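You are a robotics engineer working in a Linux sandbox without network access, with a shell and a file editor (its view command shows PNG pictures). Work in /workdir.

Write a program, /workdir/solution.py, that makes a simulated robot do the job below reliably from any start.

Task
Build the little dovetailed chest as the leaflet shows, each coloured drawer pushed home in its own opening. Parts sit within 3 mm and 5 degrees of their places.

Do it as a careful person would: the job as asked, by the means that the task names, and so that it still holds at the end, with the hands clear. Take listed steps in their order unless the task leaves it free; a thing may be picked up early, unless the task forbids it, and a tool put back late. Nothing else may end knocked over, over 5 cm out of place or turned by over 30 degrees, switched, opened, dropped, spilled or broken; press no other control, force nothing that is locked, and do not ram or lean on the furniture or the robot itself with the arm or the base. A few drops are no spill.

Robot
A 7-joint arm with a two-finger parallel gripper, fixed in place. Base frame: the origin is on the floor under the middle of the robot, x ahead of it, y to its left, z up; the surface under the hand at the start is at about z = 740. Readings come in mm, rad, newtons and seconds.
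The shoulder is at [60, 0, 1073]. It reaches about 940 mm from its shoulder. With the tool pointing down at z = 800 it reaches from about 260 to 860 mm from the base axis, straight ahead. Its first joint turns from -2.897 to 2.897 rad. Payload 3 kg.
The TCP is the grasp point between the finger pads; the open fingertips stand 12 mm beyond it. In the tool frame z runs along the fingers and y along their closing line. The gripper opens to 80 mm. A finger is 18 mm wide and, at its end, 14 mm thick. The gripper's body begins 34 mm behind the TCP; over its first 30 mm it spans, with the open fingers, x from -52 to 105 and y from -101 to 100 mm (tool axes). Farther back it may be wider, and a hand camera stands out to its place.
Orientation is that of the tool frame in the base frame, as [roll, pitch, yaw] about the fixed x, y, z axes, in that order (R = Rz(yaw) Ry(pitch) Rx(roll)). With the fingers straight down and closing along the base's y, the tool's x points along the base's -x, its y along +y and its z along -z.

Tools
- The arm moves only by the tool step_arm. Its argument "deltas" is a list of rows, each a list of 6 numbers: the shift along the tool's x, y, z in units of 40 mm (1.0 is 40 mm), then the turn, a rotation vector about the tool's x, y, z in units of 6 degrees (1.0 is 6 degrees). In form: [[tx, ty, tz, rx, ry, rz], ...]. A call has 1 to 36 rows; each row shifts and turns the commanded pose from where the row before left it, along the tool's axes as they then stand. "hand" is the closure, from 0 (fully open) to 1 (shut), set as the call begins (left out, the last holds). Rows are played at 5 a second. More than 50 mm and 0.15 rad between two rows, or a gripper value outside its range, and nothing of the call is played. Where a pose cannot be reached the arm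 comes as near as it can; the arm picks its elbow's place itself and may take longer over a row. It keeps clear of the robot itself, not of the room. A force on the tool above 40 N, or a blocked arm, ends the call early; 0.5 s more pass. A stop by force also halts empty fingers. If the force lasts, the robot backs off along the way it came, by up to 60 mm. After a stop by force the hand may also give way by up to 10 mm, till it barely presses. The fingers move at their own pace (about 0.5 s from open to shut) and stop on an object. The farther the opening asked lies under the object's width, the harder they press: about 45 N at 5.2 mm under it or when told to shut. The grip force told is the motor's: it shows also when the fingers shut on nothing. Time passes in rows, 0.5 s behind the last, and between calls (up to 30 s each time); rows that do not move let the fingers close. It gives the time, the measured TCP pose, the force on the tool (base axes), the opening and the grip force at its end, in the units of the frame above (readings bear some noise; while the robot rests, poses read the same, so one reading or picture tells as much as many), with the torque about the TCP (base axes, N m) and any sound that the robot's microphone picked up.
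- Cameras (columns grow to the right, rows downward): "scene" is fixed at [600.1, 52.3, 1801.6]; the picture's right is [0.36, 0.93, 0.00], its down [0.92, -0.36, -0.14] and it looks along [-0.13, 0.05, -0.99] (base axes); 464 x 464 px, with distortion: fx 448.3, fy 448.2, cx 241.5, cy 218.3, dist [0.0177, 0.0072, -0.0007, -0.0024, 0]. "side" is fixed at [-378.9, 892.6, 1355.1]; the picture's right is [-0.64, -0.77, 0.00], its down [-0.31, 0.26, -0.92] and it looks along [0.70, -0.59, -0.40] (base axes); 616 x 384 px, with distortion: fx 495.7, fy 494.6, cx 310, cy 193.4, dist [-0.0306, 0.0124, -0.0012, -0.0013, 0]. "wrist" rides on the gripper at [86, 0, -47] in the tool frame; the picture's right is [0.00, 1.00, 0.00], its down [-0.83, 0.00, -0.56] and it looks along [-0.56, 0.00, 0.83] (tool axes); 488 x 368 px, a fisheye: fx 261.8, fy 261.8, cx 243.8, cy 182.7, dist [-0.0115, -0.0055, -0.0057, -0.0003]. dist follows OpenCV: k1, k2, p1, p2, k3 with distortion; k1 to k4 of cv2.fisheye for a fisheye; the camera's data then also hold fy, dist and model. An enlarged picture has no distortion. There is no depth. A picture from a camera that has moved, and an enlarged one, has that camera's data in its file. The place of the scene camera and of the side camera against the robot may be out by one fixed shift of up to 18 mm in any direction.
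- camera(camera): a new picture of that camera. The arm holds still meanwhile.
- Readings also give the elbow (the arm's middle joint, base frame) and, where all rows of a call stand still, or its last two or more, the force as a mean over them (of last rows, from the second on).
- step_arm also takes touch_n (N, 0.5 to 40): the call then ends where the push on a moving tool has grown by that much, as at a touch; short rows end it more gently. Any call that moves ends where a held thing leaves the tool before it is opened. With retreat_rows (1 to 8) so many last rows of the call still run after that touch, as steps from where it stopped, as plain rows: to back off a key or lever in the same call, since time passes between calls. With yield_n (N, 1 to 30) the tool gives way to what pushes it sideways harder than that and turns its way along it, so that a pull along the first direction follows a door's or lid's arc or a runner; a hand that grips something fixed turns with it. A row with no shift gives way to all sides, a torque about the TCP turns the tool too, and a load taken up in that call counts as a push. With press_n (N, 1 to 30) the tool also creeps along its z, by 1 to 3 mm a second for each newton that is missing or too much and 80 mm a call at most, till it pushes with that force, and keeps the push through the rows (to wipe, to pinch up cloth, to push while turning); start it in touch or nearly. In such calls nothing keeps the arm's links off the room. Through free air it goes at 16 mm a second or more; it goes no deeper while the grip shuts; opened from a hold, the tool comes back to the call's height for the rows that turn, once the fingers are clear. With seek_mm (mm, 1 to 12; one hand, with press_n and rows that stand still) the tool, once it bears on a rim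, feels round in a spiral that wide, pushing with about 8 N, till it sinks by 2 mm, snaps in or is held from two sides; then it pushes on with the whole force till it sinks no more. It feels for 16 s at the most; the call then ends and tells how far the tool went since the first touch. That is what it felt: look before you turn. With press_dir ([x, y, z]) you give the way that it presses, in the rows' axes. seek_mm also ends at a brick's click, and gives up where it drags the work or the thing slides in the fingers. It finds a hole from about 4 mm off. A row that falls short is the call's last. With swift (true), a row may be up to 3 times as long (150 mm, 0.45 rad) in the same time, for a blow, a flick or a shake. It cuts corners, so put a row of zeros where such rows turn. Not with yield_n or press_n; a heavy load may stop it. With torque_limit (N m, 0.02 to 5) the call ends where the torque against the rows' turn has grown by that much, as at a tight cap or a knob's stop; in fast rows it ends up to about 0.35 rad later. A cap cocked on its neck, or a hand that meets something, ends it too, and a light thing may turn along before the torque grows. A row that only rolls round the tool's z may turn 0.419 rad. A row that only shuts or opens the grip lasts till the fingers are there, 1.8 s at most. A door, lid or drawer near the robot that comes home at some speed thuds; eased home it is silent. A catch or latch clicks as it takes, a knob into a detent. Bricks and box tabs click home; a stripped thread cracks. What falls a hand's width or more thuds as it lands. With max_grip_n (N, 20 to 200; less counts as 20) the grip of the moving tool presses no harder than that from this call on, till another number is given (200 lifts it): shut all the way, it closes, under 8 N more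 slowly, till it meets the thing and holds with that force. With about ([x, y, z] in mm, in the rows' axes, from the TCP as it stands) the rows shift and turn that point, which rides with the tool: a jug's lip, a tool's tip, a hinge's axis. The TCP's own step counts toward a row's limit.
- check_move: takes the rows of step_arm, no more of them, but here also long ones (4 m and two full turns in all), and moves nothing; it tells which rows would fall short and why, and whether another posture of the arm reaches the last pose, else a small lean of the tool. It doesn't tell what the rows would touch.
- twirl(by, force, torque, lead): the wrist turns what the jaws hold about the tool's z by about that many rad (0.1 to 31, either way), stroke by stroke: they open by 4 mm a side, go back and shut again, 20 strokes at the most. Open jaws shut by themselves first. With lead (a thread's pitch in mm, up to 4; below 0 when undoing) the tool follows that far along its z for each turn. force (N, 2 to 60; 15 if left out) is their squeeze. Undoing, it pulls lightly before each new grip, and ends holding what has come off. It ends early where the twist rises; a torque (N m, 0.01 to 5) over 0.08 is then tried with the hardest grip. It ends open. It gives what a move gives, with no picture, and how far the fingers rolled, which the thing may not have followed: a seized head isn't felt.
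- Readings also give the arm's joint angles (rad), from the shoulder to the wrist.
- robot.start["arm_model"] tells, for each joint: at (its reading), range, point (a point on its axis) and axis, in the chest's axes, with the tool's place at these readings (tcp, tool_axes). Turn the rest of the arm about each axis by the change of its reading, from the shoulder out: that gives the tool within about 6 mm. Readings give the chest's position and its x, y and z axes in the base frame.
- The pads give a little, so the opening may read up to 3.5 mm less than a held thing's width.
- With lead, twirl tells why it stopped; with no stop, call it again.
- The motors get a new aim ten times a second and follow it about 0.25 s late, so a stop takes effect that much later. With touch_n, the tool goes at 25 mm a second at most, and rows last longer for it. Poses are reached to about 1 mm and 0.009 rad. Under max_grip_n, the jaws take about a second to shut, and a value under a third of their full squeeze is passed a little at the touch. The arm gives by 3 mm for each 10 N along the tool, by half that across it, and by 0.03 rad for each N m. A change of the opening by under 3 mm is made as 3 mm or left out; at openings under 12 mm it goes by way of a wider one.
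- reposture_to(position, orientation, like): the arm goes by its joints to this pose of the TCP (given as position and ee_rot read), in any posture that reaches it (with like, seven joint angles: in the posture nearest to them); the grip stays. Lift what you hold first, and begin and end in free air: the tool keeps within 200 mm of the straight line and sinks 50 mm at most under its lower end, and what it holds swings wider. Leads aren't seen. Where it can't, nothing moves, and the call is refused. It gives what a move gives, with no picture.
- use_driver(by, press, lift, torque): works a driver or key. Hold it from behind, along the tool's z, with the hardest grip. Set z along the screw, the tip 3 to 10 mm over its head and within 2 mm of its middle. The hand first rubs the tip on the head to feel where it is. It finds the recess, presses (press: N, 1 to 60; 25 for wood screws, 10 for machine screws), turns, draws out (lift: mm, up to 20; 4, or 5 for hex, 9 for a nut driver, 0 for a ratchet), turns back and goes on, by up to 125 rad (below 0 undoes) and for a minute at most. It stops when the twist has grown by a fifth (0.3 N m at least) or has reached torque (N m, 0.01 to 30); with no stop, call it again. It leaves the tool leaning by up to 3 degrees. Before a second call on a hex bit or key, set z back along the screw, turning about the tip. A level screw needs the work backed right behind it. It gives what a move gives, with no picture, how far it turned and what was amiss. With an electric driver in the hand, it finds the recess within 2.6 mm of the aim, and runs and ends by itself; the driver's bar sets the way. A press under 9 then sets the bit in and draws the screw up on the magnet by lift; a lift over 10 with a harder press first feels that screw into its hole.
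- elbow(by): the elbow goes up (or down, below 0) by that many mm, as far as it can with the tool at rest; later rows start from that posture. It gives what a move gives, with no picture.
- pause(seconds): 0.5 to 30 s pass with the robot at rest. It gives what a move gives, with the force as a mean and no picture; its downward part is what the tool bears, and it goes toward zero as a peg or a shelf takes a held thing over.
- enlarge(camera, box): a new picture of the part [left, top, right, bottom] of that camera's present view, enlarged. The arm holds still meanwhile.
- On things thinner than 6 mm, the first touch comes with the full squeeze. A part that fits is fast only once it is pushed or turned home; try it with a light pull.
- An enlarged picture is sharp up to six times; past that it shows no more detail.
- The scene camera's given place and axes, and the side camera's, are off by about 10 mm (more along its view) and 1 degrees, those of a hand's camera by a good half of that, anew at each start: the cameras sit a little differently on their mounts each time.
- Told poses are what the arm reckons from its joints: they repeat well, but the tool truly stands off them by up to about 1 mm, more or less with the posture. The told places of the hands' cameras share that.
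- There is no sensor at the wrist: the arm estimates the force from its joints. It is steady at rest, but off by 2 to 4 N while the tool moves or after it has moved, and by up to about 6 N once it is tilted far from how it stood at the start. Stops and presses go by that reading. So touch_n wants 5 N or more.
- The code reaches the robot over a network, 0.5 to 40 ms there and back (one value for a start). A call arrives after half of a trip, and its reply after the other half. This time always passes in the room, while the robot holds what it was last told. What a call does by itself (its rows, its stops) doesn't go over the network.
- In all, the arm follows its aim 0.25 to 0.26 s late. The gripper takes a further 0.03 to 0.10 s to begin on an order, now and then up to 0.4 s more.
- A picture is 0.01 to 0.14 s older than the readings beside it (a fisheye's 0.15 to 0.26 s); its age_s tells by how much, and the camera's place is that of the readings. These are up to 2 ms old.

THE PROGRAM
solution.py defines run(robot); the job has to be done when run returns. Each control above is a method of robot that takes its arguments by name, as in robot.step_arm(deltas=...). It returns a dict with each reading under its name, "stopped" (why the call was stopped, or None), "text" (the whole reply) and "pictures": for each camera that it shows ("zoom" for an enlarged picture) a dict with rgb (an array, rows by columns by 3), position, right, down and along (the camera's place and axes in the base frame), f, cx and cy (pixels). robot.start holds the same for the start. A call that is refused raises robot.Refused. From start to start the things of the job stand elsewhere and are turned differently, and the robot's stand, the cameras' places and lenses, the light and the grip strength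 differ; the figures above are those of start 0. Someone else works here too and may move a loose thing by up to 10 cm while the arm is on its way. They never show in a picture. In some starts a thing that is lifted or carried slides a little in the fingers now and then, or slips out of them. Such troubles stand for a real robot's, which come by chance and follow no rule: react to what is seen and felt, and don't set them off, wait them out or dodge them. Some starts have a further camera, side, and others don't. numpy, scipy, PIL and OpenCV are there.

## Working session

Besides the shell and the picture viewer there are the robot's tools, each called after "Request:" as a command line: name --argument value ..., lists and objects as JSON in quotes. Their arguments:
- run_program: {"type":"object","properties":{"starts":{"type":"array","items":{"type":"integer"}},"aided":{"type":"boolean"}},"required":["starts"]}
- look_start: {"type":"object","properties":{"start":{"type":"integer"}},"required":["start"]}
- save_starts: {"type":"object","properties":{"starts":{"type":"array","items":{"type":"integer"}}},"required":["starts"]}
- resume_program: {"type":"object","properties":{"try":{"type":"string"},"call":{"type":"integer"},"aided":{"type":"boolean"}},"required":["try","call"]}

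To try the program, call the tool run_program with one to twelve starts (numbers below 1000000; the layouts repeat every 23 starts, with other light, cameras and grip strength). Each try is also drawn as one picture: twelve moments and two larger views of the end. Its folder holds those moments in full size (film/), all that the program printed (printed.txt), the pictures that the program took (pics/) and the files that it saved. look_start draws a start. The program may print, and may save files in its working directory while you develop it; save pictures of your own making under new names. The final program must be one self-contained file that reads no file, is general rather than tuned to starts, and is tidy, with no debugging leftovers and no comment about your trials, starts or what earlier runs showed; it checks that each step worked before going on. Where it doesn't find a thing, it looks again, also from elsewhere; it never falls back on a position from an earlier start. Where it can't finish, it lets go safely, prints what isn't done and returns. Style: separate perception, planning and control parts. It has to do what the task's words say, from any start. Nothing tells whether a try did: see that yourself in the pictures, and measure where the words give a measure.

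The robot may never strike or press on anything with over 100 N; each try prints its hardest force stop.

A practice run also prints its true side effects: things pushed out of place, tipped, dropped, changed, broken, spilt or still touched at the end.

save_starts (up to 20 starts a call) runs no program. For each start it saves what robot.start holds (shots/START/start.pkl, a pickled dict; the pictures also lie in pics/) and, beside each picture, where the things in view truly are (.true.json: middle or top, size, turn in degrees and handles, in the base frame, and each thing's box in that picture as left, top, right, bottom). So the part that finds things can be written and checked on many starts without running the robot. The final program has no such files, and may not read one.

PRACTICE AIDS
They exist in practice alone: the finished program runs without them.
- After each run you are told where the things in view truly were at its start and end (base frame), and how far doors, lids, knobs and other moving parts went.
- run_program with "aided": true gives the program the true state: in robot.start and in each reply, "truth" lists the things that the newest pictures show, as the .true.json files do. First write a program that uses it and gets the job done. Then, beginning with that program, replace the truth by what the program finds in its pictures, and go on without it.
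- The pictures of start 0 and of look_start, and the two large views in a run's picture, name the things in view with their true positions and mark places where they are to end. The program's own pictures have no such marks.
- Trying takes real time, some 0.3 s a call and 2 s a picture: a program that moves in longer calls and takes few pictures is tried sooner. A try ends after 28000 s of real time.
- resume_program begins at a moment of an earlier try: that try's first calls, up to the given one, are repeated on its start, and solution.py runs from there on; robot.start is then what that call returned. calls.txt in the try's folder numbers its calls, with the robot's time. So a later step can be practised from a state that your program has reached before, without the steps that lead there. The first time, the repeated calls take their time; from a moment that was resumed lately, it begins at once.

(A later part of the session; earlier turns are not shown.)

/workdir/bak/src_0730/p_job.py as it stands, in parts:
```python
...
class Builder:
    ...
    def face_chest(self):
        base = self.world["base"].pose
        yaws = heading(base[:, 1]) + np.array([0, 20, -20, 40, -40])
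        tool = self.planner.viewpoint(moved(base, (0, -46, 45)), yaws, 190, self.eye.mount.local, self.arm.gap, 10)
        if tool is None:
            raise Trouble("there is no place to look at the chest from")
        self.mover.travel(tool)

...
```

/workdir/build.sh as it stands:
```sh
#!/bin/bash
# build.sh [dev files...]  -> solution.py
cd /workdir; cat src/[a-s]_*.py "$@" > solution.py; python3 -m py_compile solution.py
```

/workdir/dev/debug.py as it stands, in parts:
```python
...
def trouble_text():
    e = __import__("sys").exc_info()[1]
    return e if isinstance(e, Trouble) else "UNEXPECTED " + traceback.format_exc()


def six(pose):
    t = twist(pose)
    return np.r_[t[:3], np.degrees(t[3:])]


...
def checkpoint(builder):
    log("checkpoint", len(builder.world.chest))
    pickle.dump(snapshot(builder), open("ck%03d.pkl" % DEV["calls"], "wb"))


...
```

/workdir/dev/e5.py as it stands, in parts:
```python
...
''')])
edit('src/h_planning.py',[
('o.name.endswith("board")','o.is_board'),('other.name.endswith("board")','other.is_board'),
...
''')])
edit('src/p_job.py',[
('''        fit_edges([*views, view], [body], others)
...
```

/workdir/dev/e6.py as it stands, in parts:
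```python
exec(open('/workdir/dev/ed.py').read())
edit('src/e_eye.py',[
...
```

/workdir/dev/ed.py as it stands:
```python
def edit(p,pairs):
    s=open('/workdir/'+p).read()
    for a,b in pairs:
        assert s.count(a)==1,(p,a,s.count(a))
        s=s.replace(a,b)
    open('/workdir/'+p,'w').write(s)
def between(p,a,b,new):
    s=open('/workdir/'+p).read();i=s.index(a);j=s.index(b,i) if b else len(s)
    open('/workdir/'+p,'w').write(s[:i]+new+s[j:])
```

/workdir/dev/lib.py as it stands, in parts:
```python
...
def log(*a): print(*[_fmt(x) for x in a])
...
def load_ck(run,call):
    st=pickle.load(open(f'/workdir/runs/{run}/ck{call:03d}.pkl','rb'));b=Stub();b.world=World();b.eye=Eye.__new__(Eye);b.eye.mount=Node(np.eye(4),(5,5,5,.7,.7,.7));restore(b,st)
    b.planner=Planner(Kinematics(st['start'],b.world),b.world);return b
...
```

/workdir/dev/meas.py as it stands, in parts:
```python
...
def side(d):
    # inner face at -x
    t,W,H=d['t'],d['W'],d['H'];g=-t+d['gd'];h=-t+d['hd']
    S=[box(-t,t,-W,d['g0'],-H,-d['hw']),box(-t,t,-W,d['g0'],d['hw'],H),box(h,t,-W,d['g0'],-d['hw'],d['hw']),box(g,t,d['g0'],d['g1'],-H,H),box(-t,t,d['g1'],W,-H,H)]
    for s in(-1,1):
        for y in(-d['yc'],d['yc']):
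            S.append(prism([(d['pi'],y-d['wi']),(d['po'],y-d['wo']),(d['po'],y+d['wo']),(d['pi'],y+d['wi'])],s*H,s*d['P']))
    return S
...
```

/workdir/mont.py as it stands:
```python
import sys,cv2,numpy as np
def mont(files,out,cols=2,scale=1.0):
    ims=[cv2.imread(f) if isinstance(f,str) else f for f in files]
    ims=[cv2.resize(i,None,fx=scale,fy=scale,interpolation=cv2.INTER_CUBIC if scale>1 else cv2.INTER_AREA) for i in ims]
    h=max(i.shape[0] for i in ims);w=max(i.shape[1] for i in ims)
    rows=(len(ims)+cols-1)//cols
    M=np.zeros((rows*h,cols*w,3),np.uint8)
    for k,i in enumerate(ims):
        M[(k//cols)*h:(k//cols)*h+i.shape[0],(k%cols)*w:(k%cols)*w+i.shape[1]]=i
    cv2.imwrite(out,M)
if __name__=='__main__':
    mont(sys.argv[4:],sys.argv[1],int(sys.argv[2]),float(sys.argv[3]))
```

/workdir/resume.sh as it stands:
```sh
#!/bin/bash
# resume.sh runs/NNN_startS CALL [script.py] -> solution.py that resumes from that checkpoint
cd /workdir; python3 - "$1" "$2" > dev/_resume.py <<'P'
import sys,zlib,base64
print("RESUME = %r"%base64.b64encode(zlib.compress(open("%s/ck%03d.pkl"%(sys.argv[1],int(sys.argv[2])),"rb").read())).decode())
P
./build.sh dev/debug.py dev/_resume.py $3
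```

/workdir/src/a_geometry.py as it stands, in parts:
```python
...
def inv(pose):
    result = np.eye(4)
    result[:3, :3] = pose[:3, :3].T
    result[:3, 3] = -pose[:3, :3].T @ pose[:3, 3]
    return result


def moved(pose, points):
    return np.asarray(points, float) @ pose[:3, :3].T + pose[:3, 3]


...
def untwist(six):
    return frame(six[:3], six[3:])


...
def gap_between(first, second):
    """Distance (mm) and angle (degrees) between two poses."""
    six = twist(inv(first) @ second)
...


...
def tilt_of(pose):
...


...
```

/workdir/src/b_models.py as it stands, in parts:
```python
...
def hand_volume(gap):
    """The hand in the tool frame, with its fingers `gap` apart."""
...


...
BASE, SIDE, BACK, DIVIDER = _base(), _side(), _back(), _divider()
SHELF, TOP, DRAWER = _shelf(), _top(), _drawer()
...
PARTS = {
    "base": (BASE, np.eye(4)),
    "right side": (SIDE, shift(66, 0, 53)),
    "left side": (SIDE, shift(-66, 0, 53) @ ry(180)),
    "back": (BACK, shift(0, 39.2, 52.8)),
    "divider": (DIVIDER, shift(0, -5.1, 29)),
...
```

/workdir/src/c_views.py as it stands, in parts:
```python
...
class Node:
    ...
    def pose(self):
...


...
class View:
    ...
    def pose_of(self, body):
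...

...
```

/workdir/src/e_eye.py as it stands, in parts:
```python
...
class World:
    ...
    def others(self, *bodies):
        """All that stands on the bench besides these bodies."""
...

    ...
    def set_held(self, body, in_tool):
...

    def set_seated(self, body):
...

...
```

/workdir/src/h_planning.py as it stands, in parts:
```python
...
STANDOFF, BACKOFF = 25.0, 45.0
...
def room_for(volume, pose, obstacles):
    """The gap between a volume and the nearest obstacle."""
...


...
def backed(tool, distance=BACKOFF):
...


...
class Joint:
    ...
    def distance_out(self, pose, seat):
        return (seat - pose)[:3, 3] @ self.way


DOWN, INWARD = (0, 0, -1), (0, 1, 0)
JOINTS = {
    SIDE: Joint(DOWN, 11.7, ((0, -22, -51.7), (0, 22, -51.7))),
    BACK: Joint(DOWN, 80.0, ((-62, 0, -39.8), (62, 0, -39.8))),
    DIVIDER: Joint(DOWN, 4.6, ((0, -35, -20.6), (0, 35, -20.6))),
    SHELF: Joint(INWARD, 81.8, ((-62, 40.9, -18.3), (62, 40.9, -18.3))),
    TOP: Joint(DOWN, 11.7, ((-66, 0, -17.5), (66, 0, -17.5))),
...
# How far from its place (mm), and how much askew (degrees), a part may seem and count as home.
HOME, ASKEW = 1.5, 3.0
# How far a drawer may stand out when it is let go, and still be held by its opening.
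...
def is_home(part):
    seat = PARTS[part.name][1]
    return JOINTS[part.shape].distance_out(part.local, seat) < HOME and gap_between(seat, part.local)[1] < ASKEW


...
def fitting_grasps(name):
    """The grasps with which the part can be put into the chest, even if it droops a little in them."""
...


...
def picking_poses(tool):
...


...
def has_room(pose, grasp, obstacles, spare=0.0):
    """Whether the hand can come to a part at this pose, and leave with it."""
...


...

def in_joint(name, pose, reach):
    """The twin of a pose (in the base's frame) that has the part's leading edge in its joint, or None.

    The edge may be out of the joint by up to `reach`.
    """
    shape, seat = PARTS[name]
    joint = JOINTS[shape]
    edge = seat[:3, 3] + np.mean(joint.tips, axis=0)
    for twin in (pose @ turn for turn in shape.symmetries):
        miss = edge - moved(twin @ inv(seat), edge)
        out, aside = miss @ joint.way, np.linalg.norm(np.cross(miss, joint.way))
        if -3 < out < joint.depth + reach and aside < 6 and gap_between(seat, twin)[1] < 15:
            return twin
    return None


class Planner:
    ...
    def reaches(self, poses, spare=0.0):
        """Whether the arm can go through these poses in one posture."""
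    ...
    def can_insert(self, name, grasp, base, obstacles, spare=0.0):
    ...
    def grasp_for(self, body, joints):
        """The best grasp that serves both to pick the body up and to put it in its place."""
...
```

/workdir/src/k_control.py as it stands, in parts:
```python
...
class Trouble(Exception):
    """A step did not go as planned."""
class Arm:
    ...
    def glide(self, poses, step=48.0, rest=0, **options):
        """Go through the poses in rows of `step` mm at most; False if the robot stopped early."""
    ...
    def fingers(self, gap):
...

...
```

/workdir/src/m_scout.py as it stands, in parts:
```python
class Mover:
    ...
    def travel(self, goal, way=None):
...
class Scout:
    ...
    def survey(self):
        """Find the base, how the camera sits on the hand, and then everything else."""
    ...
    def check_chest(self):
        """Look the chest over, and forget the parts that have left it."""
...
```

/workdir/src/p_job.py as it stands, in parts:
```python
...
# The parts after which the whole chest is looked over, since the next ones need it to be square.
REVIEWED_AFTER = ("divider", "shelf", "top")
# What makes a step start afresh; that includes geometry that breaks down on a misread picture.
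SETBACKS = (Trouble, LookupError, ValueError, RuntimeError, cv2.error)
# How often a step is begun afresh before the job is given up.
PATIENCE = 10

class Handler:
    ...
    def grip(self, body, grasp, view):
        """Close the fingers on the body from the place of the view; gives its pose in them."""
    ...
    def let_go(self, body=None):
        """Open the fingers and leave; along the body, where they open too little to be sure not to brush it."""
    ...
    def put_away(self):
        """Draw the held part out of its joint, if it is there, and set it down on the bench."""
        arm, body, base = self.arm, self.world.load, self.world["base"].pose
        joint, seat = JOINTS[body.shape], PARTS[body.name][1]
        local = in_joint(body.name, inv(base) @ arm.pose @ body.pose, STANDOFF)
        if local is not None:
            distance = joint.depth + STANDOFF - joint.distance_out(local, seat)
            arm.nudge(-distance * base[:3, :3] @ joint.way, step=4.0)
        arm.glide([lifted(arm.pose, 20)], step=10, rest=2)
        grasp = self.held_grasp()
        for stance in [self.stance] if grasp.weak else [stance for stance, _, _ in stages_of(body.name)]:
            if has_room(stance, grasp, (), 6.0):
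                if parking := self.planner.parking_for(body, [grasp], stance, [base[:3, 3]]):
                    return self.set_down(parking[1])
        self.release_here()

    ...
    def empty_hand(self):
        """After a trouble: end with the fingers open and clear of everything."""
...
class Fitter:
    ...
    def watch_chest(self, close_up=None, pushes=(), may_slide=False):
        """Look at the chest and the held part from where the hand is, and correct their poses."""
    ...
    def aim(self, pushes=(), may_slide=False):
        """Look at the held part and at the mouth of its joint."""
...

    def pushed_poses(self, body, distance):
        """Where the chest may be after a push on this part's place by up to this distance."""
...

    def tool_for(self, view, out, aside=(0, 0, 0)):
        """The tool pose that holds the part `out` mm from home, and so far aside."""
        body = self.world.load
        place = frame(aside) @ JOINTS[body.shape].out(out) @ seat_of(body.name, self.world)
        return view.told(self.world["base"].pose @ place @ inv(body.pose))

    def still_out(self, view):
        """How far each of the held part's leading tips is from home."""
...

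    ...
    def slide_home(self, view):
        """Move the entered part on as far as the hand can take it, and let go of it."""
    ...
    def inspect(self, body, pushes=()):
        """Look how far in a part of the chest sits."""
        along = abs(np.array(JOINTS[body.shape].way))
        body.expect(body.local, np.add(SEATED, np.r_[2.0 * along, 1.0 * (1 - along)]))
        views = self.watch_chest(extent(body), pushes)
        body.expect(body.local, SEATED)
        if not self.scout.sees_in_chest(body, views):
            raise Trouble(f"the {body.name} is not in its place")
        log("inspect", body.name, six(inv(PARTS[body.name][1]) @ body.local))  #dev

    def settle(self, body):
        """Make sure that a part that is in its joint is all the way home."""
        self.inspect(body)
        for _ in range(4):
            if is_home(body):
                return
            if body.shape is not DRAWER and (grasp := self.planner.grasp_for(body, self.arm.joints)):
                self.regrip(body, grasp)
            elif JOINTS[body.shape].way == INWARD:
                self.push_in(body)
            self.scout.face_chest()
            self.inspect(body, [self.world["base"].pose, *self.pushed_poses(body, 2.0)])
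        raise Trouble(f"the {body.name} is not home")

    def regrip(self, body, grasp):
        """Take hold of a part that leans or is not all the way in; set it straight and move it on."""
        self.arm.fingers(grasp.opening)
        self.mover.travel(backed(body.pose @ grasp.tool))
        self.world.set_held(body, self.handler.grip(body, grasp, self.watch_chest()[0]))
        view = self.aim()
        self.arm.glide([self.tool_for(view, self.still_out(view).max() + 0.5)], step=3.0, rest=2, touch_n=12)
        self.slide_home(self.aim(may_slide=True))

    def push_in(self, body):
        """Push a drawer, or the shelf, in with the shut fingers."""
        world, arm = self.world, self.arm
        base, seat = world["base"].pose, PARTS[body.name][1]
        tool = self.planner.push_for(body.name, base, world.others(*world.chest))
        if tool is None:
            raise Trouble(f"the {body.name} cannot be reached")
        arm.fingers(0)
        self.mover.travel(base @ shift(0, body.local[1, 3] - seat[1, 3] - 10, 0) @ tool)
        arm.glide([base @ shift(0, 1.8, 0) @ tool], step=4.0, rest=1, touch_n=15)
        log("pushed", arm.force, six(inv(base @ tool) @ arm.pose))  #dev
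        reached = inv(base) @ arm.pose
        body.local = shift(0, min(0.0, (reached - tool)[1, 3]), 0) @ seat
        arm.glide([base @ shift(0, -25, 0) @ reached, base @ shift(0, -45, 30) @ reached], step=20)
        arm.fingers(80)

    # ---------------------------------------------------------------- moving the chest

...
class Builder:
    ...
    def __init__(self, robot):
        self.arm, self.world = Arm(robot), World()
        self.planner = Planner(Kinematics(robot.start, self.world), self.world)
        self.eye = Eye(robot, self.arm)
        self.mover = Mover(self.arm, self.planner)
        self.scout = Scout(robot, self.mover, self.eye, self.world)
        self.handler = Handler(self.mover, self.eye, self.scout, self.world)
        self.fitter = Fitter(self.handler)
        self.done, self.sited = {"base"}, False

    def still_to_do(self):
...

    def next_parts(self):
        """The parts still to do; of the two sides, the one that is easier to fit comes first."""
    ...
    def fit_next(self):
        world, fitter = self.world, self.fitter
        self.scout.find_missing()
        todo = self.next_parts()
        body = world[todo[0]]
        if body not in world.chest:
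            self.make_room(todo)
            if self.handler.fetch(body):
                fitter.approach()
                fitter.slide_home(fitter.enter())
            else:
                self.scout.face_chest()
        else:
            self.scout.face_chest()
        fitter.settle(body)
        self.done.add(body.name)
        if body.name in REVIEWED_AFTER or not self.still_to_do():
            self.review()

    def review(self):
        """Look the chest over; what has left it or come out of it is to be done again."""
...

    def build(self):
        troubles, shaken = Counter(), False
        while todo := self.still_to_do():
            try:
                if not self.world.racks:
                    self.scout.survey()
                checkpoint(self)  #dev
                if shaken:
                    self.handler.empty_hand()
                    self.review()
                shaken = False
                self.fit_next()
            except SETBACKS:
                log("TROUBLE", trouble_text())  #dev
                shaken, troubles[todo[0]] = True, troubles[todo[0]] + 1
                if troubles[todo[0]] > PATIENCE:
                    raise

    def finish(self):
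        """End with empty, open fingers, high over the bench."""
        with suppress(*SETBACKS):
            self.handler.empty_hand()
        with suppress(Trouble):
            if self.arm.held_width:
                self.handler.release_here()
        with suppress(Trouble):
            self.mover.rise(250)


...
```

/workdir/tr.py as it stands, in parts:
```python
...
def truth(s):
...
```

```bash
cd /workdir && cat > /tmp/a.py <<'E'
exec(open('dev/lib.py').read())
import re
b=load_ck('049_start50014',328); w=b.world; P=b.planner
for name in ('left side','right side','shelf'):
    body=w[name]; print(name, six(body.pose), P.grasp_for(body,P.arm.home) is not None)
    for g in fitting_grasps(name)[:8]:
        tool=body.pose@g.tool
        print('  ',g.cost,g.tool[:3,3],has_room(body.pose,g,w.others(body)),[(o.name,round(room_for(hand_volume(round(g.opening)),tool,[o]),1)) for o in w.others(body) if room_for(hand_volume(round(g.opening)),tool,[o])<6],P.reaches(picking_poses(tool)),P.can_insert(name,g,w['base'].pose,w.others(body,*w.chest)))
from collections import defaultdict
D=defaultdict(list)
for f in sorted(glob.glob('runs/04[2-9]_*/log.txt')):
    for l in open(f):
        m=re.match(r'\[.*?\] inspect (.*?) \[(.*)\]',l)
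        if m:
            n=m[1];s=np.array(m[2].split(),float);shape,seat=PARTS[n];j=JOINTS[shape]
            loc=seat@untwist(np.r_[s[:3],np.radians(s[3:])]);tips=seat[:3,3]+j.tips
            D[n].append((((tips-moved(loc@inv(seat),tips))@j.way).max().round(1),j.distance_out(loc,seat).round(1)))
for n in D: print(n,len(D[n]),[tuple(map(float,x)) for x in sorted(D[n]) if x[1]<1.5][-6:])
E
python3 /tmp/a.py
```

```text
left side [462.32 672.07 805.79 144.52  96.26 -13.21] False
   0.0 [  0.  -0. -26.] False [('leaflet', np.float32(-10.5))] False True
   0.0 [  0.  -0. -26.] False [('leaflet', np.float32(-10.5))] False True
   1.0 [  0.  -0. -26.] False [('leaflet', np.float32(-13.2))] False True
   1.0 [  0.  -0. -26.] False [('leaflet', np.float32(-13.2))] False True
   1.0 [  0.  -0. -26.] False [('leaflet', np.float32(-8.4))] False True
   1.0 [  0.  -0. -26.] False [('leaflet', np.float32(-8.4))] False True
   1.5 [  0.  -0. -32.] False [('leaflet', np.float32(-10.2))] False True
   1.5 [  0.  -0. -32.] False [('leaflet', np.float32(-10.2))] False True
right side [ 408.15  541.51  805.73    0.     -0.1  -112.5 ] True
   0.0 [ 0.  0. 26.] True [] True True
   0.0 [ 0.  0. 26.] True [] True True
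   1.0 [ 0.  0. 26.] True [] True True
   1.0 [ 0.  0. 26.] True [] True True
   1.0 [ 0.  0. 26.] True [] True True
   1.0 [ 0.  0. 26.] True [] True True
   1.5 [ 0.  0. 32.] True [] True True
   1.5 [ 0.  0. 32.] True [] True True
shelf [ 430.68  610.29  823.54    0.96    0.42 -112.88] True
   0.0 [0. 0. 8.] True [] True True
   0.0 [0. 0. 8.] True [] True True
   1.0 [0. 0. 8.] True [('right side', np.float32(2.9)), ('left side', np.float32(4.5))] True True
   1.0 [0. 0. 8.] True [('right side', np.float32(2.7)), ('left side', np.float32(4.4))] True True
   1.0 [0. 0. 8.] True [('right side', np.float32(2.7)), ('left side', np.float32(4.4))] True True
   1.0 [0. 0. 8.] True [('right side', np.float32(2.9)), ('left side', np.float32(4.5))] True True
   2.0 [  0. -20.   8.] True [] True True
   2.0 [ 0. 20.  8.] True [] True True
right side 59 [(0.5, 0.4), (0.5, 0.4), (0.6, 0.5), (0.6, 0.5), (0.6, 0.6), (1.0, 0.2)]
left side 121 [(1.1, 0.2), (1.2, 0.2), (1.2, 0.2), (1.2, 0.3), (1.2, 0.3), (1.9, 0.3)]
back 56 [(0.8, 0.3), (0.9, 0.0), (1.0, 0.5), (1.1, 0.4), (1.2, 0.7), (1.4, 1.1)]
divider 56 [(0.8, 0.5), (0.9, 0.6), (0.9, 0.7), (0.9, 0.8), (1.3, 1.2), (2.1, 1.1)]
shelf 56 [(-0.4, -0.6), (-0.4, -0.5), (-0.4, -0.5), (-0.3, -0.5), (0.1, 0.1), (0.3, 0.0)]
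top 55 [(0.6, 0.3), (0.6, 0.4), (0.6, 0.4), (0.6, 0.4), (0.6, 0.5), (0.6, 0.5)]
red 104 [(0.9, 0.7), (1.0, 0.4), (1.0, 0.5), (1.0, 0.6), (1.1, 0.4), (1.5, 0.7)]
yellow 107 [(1.0, 0.5), (1.0, 0.7), (1.0, 1.0), (1.3, 0.8), (1.3, 0.8), (1.3, 1.0)]
blue 104 [(0.5, 0.3), (0.5, 0.4), (0.6, 0.3), (0.7, 0.3), (1.1, 0.3), (1.1, 1.0)]
green 104 [(0.7, 0.5), (0.8, 0.4), (0.8, 0.4), (0.8, 0.6), (0.9, 0.5), (1.0, 0.4)]
```

```bash
cd /workdir && python3 - <<'E'
exec(open('dev/ed.py').read())
edit('src/h_planning.py',[
('''        return (seat - pose)[:3, 3] @ self.way

''','''        return (seat - pose)[:3, 3] @ self.way

    def tips_out(self, pose, seat):
        """How far each of the leading tips is from home."""
        tips = seat[:3, 3] + self.tips
        return (tips - moved(pose @ inv(seat), tips)) @ self.way

'''),
('''    return JOINTS[part.shape].distance_out(part.local, seat) < HOME and gap_between(seat, part.local)[1] < ASKEW
''','''    return JOINTS[part.shape].tips_out(part.local, seat).max() < HOME and gap_between(seat, part.local)[1] < ASKEW
'''),
('''HOME, ASKEW = 1.5, 3.0''','''HOME, ASKEW = 1.6, 3.0'''),
('''def in_joint(name, pose, reach):''','''def in_joint(name, pose, reach, play=6.0):'''),
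('''    The edge may be out of the joint by up to `reach`.''','''    The edge may be out of the joint by up to `reach`, and beside it by up to `play`.'''),
('''and aside < 6 and''','''and aside < play and'''),
])
edit('src/p_job.py',[
('''inv(base) @ arm.pose @ body.pose, STANDOFF)
''','''inv(base) @ arm.pose @ body.pose, STANDOFF, 15.0)
'''),
('''        body = self.world.load
        joint, seat = JOINTS[body.shape], PARTS[body.name][1]
        tips = seat[:3, 3] + joint.tips
        return (tips - moved(inv(self.world["base"].pose) @ view.pose_of(body) @ inv(seat), tips)) @ joint.way
''','''        body = self.world.load
        return JOINTS[body.shape].tips_out(inv(self.world["base"].pose) @ view.pose_of(body), PARTS[body.name][1])
'''),
('''        """Look how far in a part of the chest sits."""''','''        """Look how far in a part of the chest sits; gives the view."""'''),
('''six(inv(PARTS[body.name][1]) @ body.local))  #dev
''','''six(inv(PARTS[body.name][1]) @ body.local))  #dev
        return views[0]
'''),
('''REVIEWED_AFTER = ("divider", "shelf", "top")
''','''REVIEWED_AFTER = ("divider", "shelf", "top")
# The parts that cannot be put right while the shelf is in.
UNDER_SHELF = {"right side", "left side", "divider"}
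'''),
('''        todo = self.next_parts()
        body = world[todo[0]]
''','''        if world["shelf"] in world.chest and not UNDER_SHELF <= self.done:
            self.done.discard("shelf")
            fitter.take_out(world["shelf"])
        todo = self.next_parts()
        body = world[todo[0]]
'''),
])
between('src/p_job.py','    def settle(self, body):','    def push_in(self, body):','''    def settle(self, body):
        """Make sure that a part that is in its joint is all the way home."""
        view = self.inspect(body)
        for _ in range(4):
            if is_home(body):
                return
            if body.shape is SIDE and tilt_of(body.local @ inv(PARTS[body.name][1])) > ASKEW:
                self.stand_up(body, view)
            elif body.shape is not DRAWER and self.take_hold(body):
                view = self.aim()
                straight = self.tool_for(view, self.still_out(view).max() + 0.5)
                self.arm.glide([straight], step=3.0, rest=2, touch_n=12)
                self.slide_home(self.aim(may_slide=True))
            elif JOINTS[body.shape].way == INWARD:
                self.push_in(body)
            self.scout.face_chest()
            view = self.inspect(body, [self.world["base"].pose, *self.pushed_poses(body, 2.0)])
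        raise Trouble(f"the {body.name} is not home")

    def take_hold(self, body):
        """Grip a part that is in its joint; False if there is no way to."""
        grasp = self.planner.grasp_for(body, self.arm.joints)
        if grasp:
            self.arm.fingers(grasp.opening)
            self.mover.travel(backed(body.pose @ grasp.tool))
            self.world.set_held(body, self.handler.grip(body, grasp, self.watch_chest()[0]))
        return grasp is not None

    def take_out(self, body):
        """Draw a part out of the chest again, if it can be gripped there, and set it down."""
        if self.take_hold(body):
            self.handler.put_away()
            self.scout.check_chest()

    def stand_up(self, side, view):
        """Set a leaning side upright, by shutting the wide open fingers on its proper place."""
        self.world.set_seated(side)
        if grasp := self.planner.grasp_for(side, self.arm.joints):
            self.arm.fingers(62)
            self.mover.travel(backed(side.pose @ grasp.tool))
            self.handler.grip(side, grasp, view)
            self.handler.let_go()

''')
E
grep -n "def tilt_of" -A4 src/a_geometry.py; sed -n '/^class World/,/^class Eye/p' src/e_eye.py | sed -n '28,72p'; grep -n "def follow_part" -A26 src/e_eye.py | cut -d- -f2-; grep -n "distance_out" src/*.py
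```

```text
97:def tilt_of(pose):
98-    return np.degrees(np.arccos(np.clip(abs(pose[2, 2]), 0, 1)))
99-
100-
101-def upright_axis(pose):
        """All that stands on the bench besides these bodies."""
        return [b for b in (*self.bodies.values(), *self.racks) if b not in bodies and not b.held]

    def has_place_for(self, body, pose):
        """Whether a part could lie so, without being deep in the bench, the leaflet or another part."""
        points = moved(pose, body.shape.face_points[::5])
        for other in self.others(body):
            depths = -other.shape.distance(moved(inv(other.pose), points))
            # The leaflet's drawings of the parts must not be taken for them.
            limit = -6.0 if other.name == "leaflet" else 1.5 if other.name in PARTS else np.inf
            if (depths > limit).mean() > 0.2:
                return False
        return lowest(body.shape, pose) > TABLE - 10

    def set_loose(self, body, pose):
        body.parent, body.held = None, False
        body.expect(pose, LOOSE if body.name in PARTS and body.name != "base" else ON_BENCH)

    def set_held(self, body, in_tool):
        self.grip_is_sure = gap_between(levelled(body.pose), body.pose)[1] < 1.0
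        body.parent, body.held = Node(np.eye(4)), True
        body.expect(in_tool, RIGID)

    def set_seated(self, body):
        body.parent, body.held = self["base"], False
        body.expect(PARTS[body.name][1], SEATED)

    def forget(self, body, pose):
        """Note that the body is no longer where it was, and may be near this pose."""
        earlier = [place for place in self.last_seen[body.name] if np.linalg.norm(place - pose[:3, 3]) > 120]
        self.last_seen[body.name] = [pose[:3, 3], *earlier[:1]]
        del self.bodies[body.name]

    def add_rack(self, body):
        """Note the rails in which a thin part stands, if it is upright on its board."""
        if body.shape in RACKS and tilt_of(body.pose) < 10 and lowest(body.shape, body.pose) > TABLE + 6:
            pose = shift(*body.pose[:2, 3], TABLE + BOARD_THICKNESS) @ rz(heading(body.pose[:, 0]))
            self.racks.append(Body("rack", RACKS[body.shape], pose))

    def add_snag(self, pose):
        """Note a place on the bench where something unseen is in the way."""
        self.racks.append(Body("rack", SNAG, shift(*pose[:2, 3], TABLE)))


class Eye:
293:def follow_part(part, views, eye, world, shifts):
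    """Correct the pose of a part of the chest if it fits clearly better leaning, or at one of these shifts."""
    others, state = world.others(part), {node: node.local for node in (part, *(view.tool for view in views))}

    def attempt(local):
        part.expect(local, SHIFTED)
        fit_edges(views, [part], others)
        return support(part, views, others), part.local

    matched, total = edge_matches(part, views, others)
    if total < 40 or matched > PLAINLY_SEEN * total:
        return
    guesses = [inv(world["base"].pose) @ pose for pose in guesses_near(part, views, eye, (), 4)]
    guesses += [step @ PARTS[part.name][1] for step in shifts]
    share, local = max(map(attempt, guesses), key=lambda result: result[0])
    log("  follow part", part.name, matched / total, share, six(inv(PARTS[part.name][1]) @ local))  #dev
    if share > max(SEEN, matched / total + 0.1):
        state[part] = local
    for node, local in state.items():
        node.local = local
    part.expect(part.local, SEATED)


def follow_load(views, eye, world, may_slide):
    """Correct how the held part sits in the fingers.

    Every view shows it alike, so each is fitted from the same prior, lest one error should add up.
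src/h_planning.py:186:    def distance_out(self, pose, seat):
src/p_job.py:159:            distance = joint.depth + STANDOFF - joint.distance_out(local, seat)
```

```bash
cd /workdir && python3 - <<'E'
exec(open('dev/ed.py').read())
between('src/p_job.py','    def take_out(self, body):','    def stand_up(','')
edit('src/p_job.py',[
('''        if world["shelf"] in world.chest and not UNDER_SHELF <= self.done:
            self.done.discard("shelf")
            fitter.take_out(world["shelf"])
''','''        if world["shelf"] in world.chest and not UNDER_SHELF <= self.done and fitter.take_hold(world["shelf"]):
            self.handler.put_away()
            self.review()
            return
'''),
('''        self.done, self.sited = {"base"}, False
''','''        self.done, self.sited = set(), False
'''),
('''# The parts that cannot be put right while the shelf is in.''','''# The parts for which the shelf has to come out again if they need to be put right.'''),
])
between('src/p_job.py','    def build(self):','    def finish(self):','''    def step(self, is_shaken):
        """Do the next step of the leaflet; the first, as the base lies ready, is only to find everything."""
        if not self.done:
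            self.scout.survey()
            self.done.add("base")
            return
        checkpoint(self)  #dev
        if is_shaken:
            self.handler.empty_hand()
            self.review()
        self.fit_next()

    def build(self):
        attempts, setback = Counter(), None
        while todo := self.still_to_do():
            attempts[todo[0]] += 1
            if attempts[todo[0]] > PATIENCE:
                raise setback or Trouble(f"the {todo[0]} does not stay in its place")
            try:
                self.step(is_shaken=setback is not None)
                setback = None
            except SETBACKS as error:
                log("TROUBLE", trouble_text())  #dev
                setback = Trouble(str(error))

''')
edit('src/p_job.py',[('''# How often a step is begun afresh before the job is given up.
PATIENCE = 10''','''# How often a step is begun before the job is given up.
PATIENCE = 12''')])
E
./resume.sh runs/049_start50014 198; ls runs/049_start50014/ck* | head -12
```

```text
runs/049_start50014/ck049.pkl
runs/049_start50014/ck079.pkl
runs/049_start50014/ck124.pkl
runs/049_start50014/ck164.pkl
runs/049_start50014/ck198.pkl
runs/049_start50014/ck246.pkl
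runs/049_start50014/ck271.pkl
runs/049_start50014/ck294.pkl
runs/049_start50014/ck328.pkl
runs/049_start50014/ck356.pkl
runs/049_start50014/ck384.pkl
runs/049_start50014/ck412.pkl
```

```bash
cd /workdir && cat > dev/s_review.py <<'E'

def SCRIPT(b):
    b.review()
    full = b.still_to_do
    b.still_to_do = lambda: [] if "top" in b.done and len(b.done) == 7 else full()
    b.build()
E
./resume.sh runs/049_start50014 198 dev/s_review.py
```

```text
(no output)
```

Request:
resume_program --try "049_start50014" --call 198

```text
start 50014: the program ran to its end; ended at 530 s after 126 calls; force stops 0; side effects: none; picture: runs/060_start50014/film.png
truly, at the start (base frame, mm): chest base middle [422.0, 607.0, 753.0], turned -96.0 degrees; chest side middle [171.0, 849.0, 803.0], turned 138.0 degrees; chest side middle [219.0, 806.0, 803.0], turned -42.0 degrees; chest back panel middle [146.0, 748.0, 791.0], turned -42.0 degrees; chest divider middle [178.0, 602.0, 772.0], turned -42.0 degrees; chest shelf middle [67.0, 661.0, 772.0], turned -45.0 degrees; chest top middle [272.0, 719.0, 768.0], turned 48.0 degrees; red brad drawer middle [667.0, 374.0, 769.0], turned -10.0 degrees; yellow brad drawer middle [477.0, 308.0, 769.0], turned 163.0 degrees; blue brad drawer middle [612.0, 257.0, 769.0], turned -69.0 degrees; green brad drawer middle [569.0, 516.0, 767.0], turned 31.0 degrees; drawer board middle [546.0, 355.0, 745.0], turned -33.0 degrees
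truly, at the end (base frame, mm): chest base middle [423.0, 607.0, 753.0], turned -110.0 degrees; chest side middle [446.0, 669.0, 806.0], turned 70.0 degrees; chest side middle [400.0, 546.0, 806.0], turned -110.0 degrees; chest back panel middle [460.0, 593.0, 806.0], turned 70.0 degrees; chest divider middle [418.0, 609.0, 782.0], turned 70.0 degrees; chest shelf middle [419.0, 609.0, 824.0], turned 70.0 degrees; chest top middle [423.0, 607.0, 863.0], turned -110.0 degrees; red brad drawer middle [667.0, 374.0, 769.0], turned -10.0 degrees; yellow brad drawer middle [477.0, 308.0, 769.0], turned 163.0 degrees; blue brad drawer middle [612.0, 257.0, 769.0], turned -69.0 degrees; green brad drawer middle [569.0, 516.0, 767.0], turned 31.0 degrees; carcase board middle [181.0, 719.0, 751.0], turned -42.0 degrees; chest leaflet middle [566.0, 830.0, 873.0], turned -44.0 degrees; drawer board middle [546.0, 355.0, 745.0], turned -33.0 degrees
```

```bash
cd /workdir && grep -v "line up\|gone\|slide?\|watch" $(ls -d runs/* | tail -1)/log.txt | cut -c1-150 | head -60; ./resume.sh runs/049_start50014 328 dev/s_review.py
```

```text
[202 364s] check chest 0.81 [ 422.28  607.35  753.11    0.09   -0.11 -110.59]
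[202 364s] checkpoint 5
[206 367s] inspect divider [-0.01  0.04  0.63  2.87  0.07 -0.27]
[213 381s] grip divider 6.10 [-0.5  1.4 -0.7]
[219 384s] slide 4.52 [-2.2  0.4 -0.9]
[222 386s] slide -0.57 [0.4 2.4 4.1]
[229 398s] inspect divider [-0.14 -0.01 -0.45  0.36  0.31  0.13]
[233 404s] check chest 0.81 [ 422.58  607.18  753.08   -0.06   -0.05 -110.58]
[233 404s] checkpoint 5
[235 408s] locate shelf (0.86) [ 66.95 660.9  772.05  -0.14   0.09 135.1 ]
[235 408s] grasp shelf 0.00 [0. 0. 8.] 0.00
[238 416s] hover shelf 0.80 (0.41 0.15)
[241 420s] grip shelf 6.10 [-0.7 -1.1 -0.2]
[255 446s] probe (0 0) -0.41 [ 0.13  9.55  0.22  0.13  9.84 -0.31] [ 1.11 -1.83 -1.8 ]
[257 446s] entered [7.08 7.48]
[257 446s] slide 74.52 [-2.1 -0.4 -1.8]
[260 450s] slide 39.33 [-1.8 -0.2 -2. ]
[263 455s] slide -1.19 [-4.6 -1.4 -0.2]
[267 458s] inspect shelf [-0.16  0.84 -0.02  0.16 -0.   -0.01]
[271 464s] check chest 0.83 [ 422.92  607.21  753.02   -0.08   -0.04 -110.33]
[271 464s] checkpoint 6
[273 467s] locate top (0.86) [272.2  718.95 768.68  -0.08   0.01  48.4 ]
[273 467s] grasp top 0.00 [0.  0.  9.5] 0.00
[276 470s] hover top 0.90 (0.36 0.08)
[279 474s] grip top 13.90 [-1.6  0.3 -0.1]
[305 501s] probe (0 0) -0.10 [ 0.1  -0.26 -5.18  0.1  -0.15 -5.21] [ 1.63 -0.36 -2.2 ]
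[307 501s] entered [2.93 2.96]
[307 501s] slide 8.76 [-0.9 -1.4 -2.2]
[310 503s] slide 0.08 [-2.   1.6  3.2]
[314 506s] inspect top [-0.25 -0.15 -0.12  0.06 -0.12  0.12]
[319 524s] check chest 0.81 [ 422.86  607.23  753.2    -0.01    0.04 -110.27]
[324 530s] cpu 23.21 MB 169
```

Request:
resume_program --try "049_start50014" --call 328

```text
start 50014: the program ran to its end; ended at 694 s after 118 calls; force stops 0; side effects: none; picture: runs/061_start50014/film.png
truly, at the start (base frame, mm): chest base middle [422.0, 607.0, 753.0], turned -96.0 degrees; chest side middle [171.0, 849.0, 803.0], turned 138.0 degrees; chest side middle [219.0, 806.0, 803.0], turned -42.0 degrees; chest back panel middle [146.0, 748.0, 791.0], turned -42.0 degrees; chest divider middle [178.0, 602.0, 772.0], turned -42.0 degrees; chest shelf middle [67.0, 661.0, 772.0], turned -45.0 degrees; chest top middle [272.0, 719.0, 768.0], turned 48.0 degrees; red brad drawer middle [667.0, 374.0, 769.0], turned -10.0 degrees; yellow brad drawer middle [477.0, 308.0, 769.0], turned 163.0 degrees; blue brad drawer middle [612.0, 257.0, 769.0], turned -69.0 degrees; green brad drawer middle [569.0, 516.0, 767.0], turned 31.0 degrees; drawer board middle [546.0, 355.0, 745.0], turned -33.0 degrees
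truly, at the end (base frame, mm): chest base middle [433.0, 604.0, 753.0], turned -113.0 degrees; chest side middle [459.0, 664.0, 806.0], turned 67.0 degrees; chest side middle [408.0, 543.0, 806.0], turned -113.0 degrees; chest back panel middle [470.0, 588.0, 806.0], turned 67.0 degrees; chest divider middle [428.0, 606.0, 782.0], turned 67.0 degrees; chest shelf middle [429.0, 605.0, 824.0], turned 67.0 degrees; chest top middle [433.0, 603.0, 863.0], turned -113.0 degrees; red brad drawer middle [667.0, 374.0, 769.0], turned -10.0 degrees; yellow brad drawer middle [477.0, 308.0, 769.0], turned 163.0 degrees; blue brad drawer middle [612.0, 257.0, 769.0], turned -69.0 degrees; green brad drawer middle [569.0, 516.0, 767.0], turned 31.0 degrees; carcase board middle [181.0, 719.0, 751.0], turned -42.0 degrees; chest leaflet middle [566.0, 830.0, 873.0], turned -44.0 degrees; drawer board middle [546.0, 355.0, 745.0], turned -33.0 degrees
```

```bash
cd /workdir && grep -v "line up\|gone\|slide?\|watch" $(ls -d runs/* | tail -1)/log.txt | cut -c1-150 | head -70
```

```text
[332 544s] check chest 0.66 [ 433.09  603.62  752.9     0.04   -0.1  -112.84]
[332 544s]   follow part left side 0.18 0.87 [ 4.09  0.19 -0.3   0.02 -4.45  0.14]
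[332 544s] checkpoint 6
[338 553s] grip shelf 5.80 [ 0.8 -1.5  0.5]
[342 562s] set down [-0.16  0.03 -0.12 -0.05  0.04 -0.09]
[345 567s] landed [ 0.6 -1.1  0.6] [ 0.13 -0.15 -0.13 -0.03 -0.04 -0.08]
[352 576s] check chest 0.82 [ 432.57  603.63  753.2    -0.12   -0.22 -112.94]
[352 576s] checkpoint 5
[356 579s] inspect left side [ 3.72  0.2  -0.31  0.01 -3.51  0.19]
[361 586s] grip left side 11.90 [0.  1.3 0.7]
[367 590s] inspect left side [-0.12  0.49 -0.25  0.02  0.15  0.24]
[367 590s] checkpoint 5
[369 593s] locate shelf (0.79) [ 246.47  699.9   772.05    0.01   -0.14 -112.86]
[369 593s] grasp shelf 0.00 [0. 0. 8.] 0.00
[372 597s] hover shelf 0.87 (0.41 0.07)
[375 600s] grip shelf 6.10 [ 0.3 -0.9  0.6]
[390 618s] probe (0 0) -0.38 [-0.1  10.25 -0.08 -0.1   9.52 -0.09] [-0.86 -0.79 -0.9 ]
[392 618s] entered [7.61 7.09]
[392 618s] slide 74.45 [-0.4  1.1 -0.9]
[395 622s] slide 39.92 [-0.2 -0.4 -1.9]
[398 627s] slide -1.01 [-2.6  0.1 -1.9]
[402 630s] inspect shelf [ 0.01  0.9  -0.04  0.14  0.   -0.01]
[406 636s] check chest 0.83 [ 433.29  603.41  753.28   -0.05   -0.07 -112.98]
[406 636s] checkpoint 6
[408 639s] locate top (0.78) [292.62 446.56 757.76  -0.22   0.16 125.13]
[408 639s] grasp top 0.00 [0.  0.  9.5] 0.00
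[411 646s] hover top 0.88 (0.26 0.19)
[414 649s] grip top 13.90 [-0.1  0.7 -1.6]
[427 665s] probe (0 0) -0.10 [-0.41  0.26 -5.22 -0.41  0.03 -5.53] [ 2.54  0.43 -2.5 ]
[429 665s] entered [3.08 3.29]
[429 665s] slide 8.52 [-0.6 -2.5 -2.5]
[432 667s] slide 0.20 [-2.3 -1.   1.9]
[436 670s] inspect top [-0.25  0.3   0.07  0.11 -0.18 -0.08]
[441 688s] check chest 0.81 [ 432.89  603.41  753.04   -0.04    0.06 -112.96]
[446 694s] cpu 24.68 MB 171
```

```bash
cd /workdir && cp -r src bak/src_1700 && ./build.sh dev/debug.py && python3 dev/unused.py
```

```text
unused def run
unused local show {'t'}
unused def run
unused local set_loose {'self'}
unused name lit
unused name TOOL_SPREAD
unused attr text
undefined set()
long [(2780, 122), (3064, 125), (3073, 158), (3099, 183), (3146, 148), (3156, 168), (3157, 161), (3173, 181), (3200, 206)]
```

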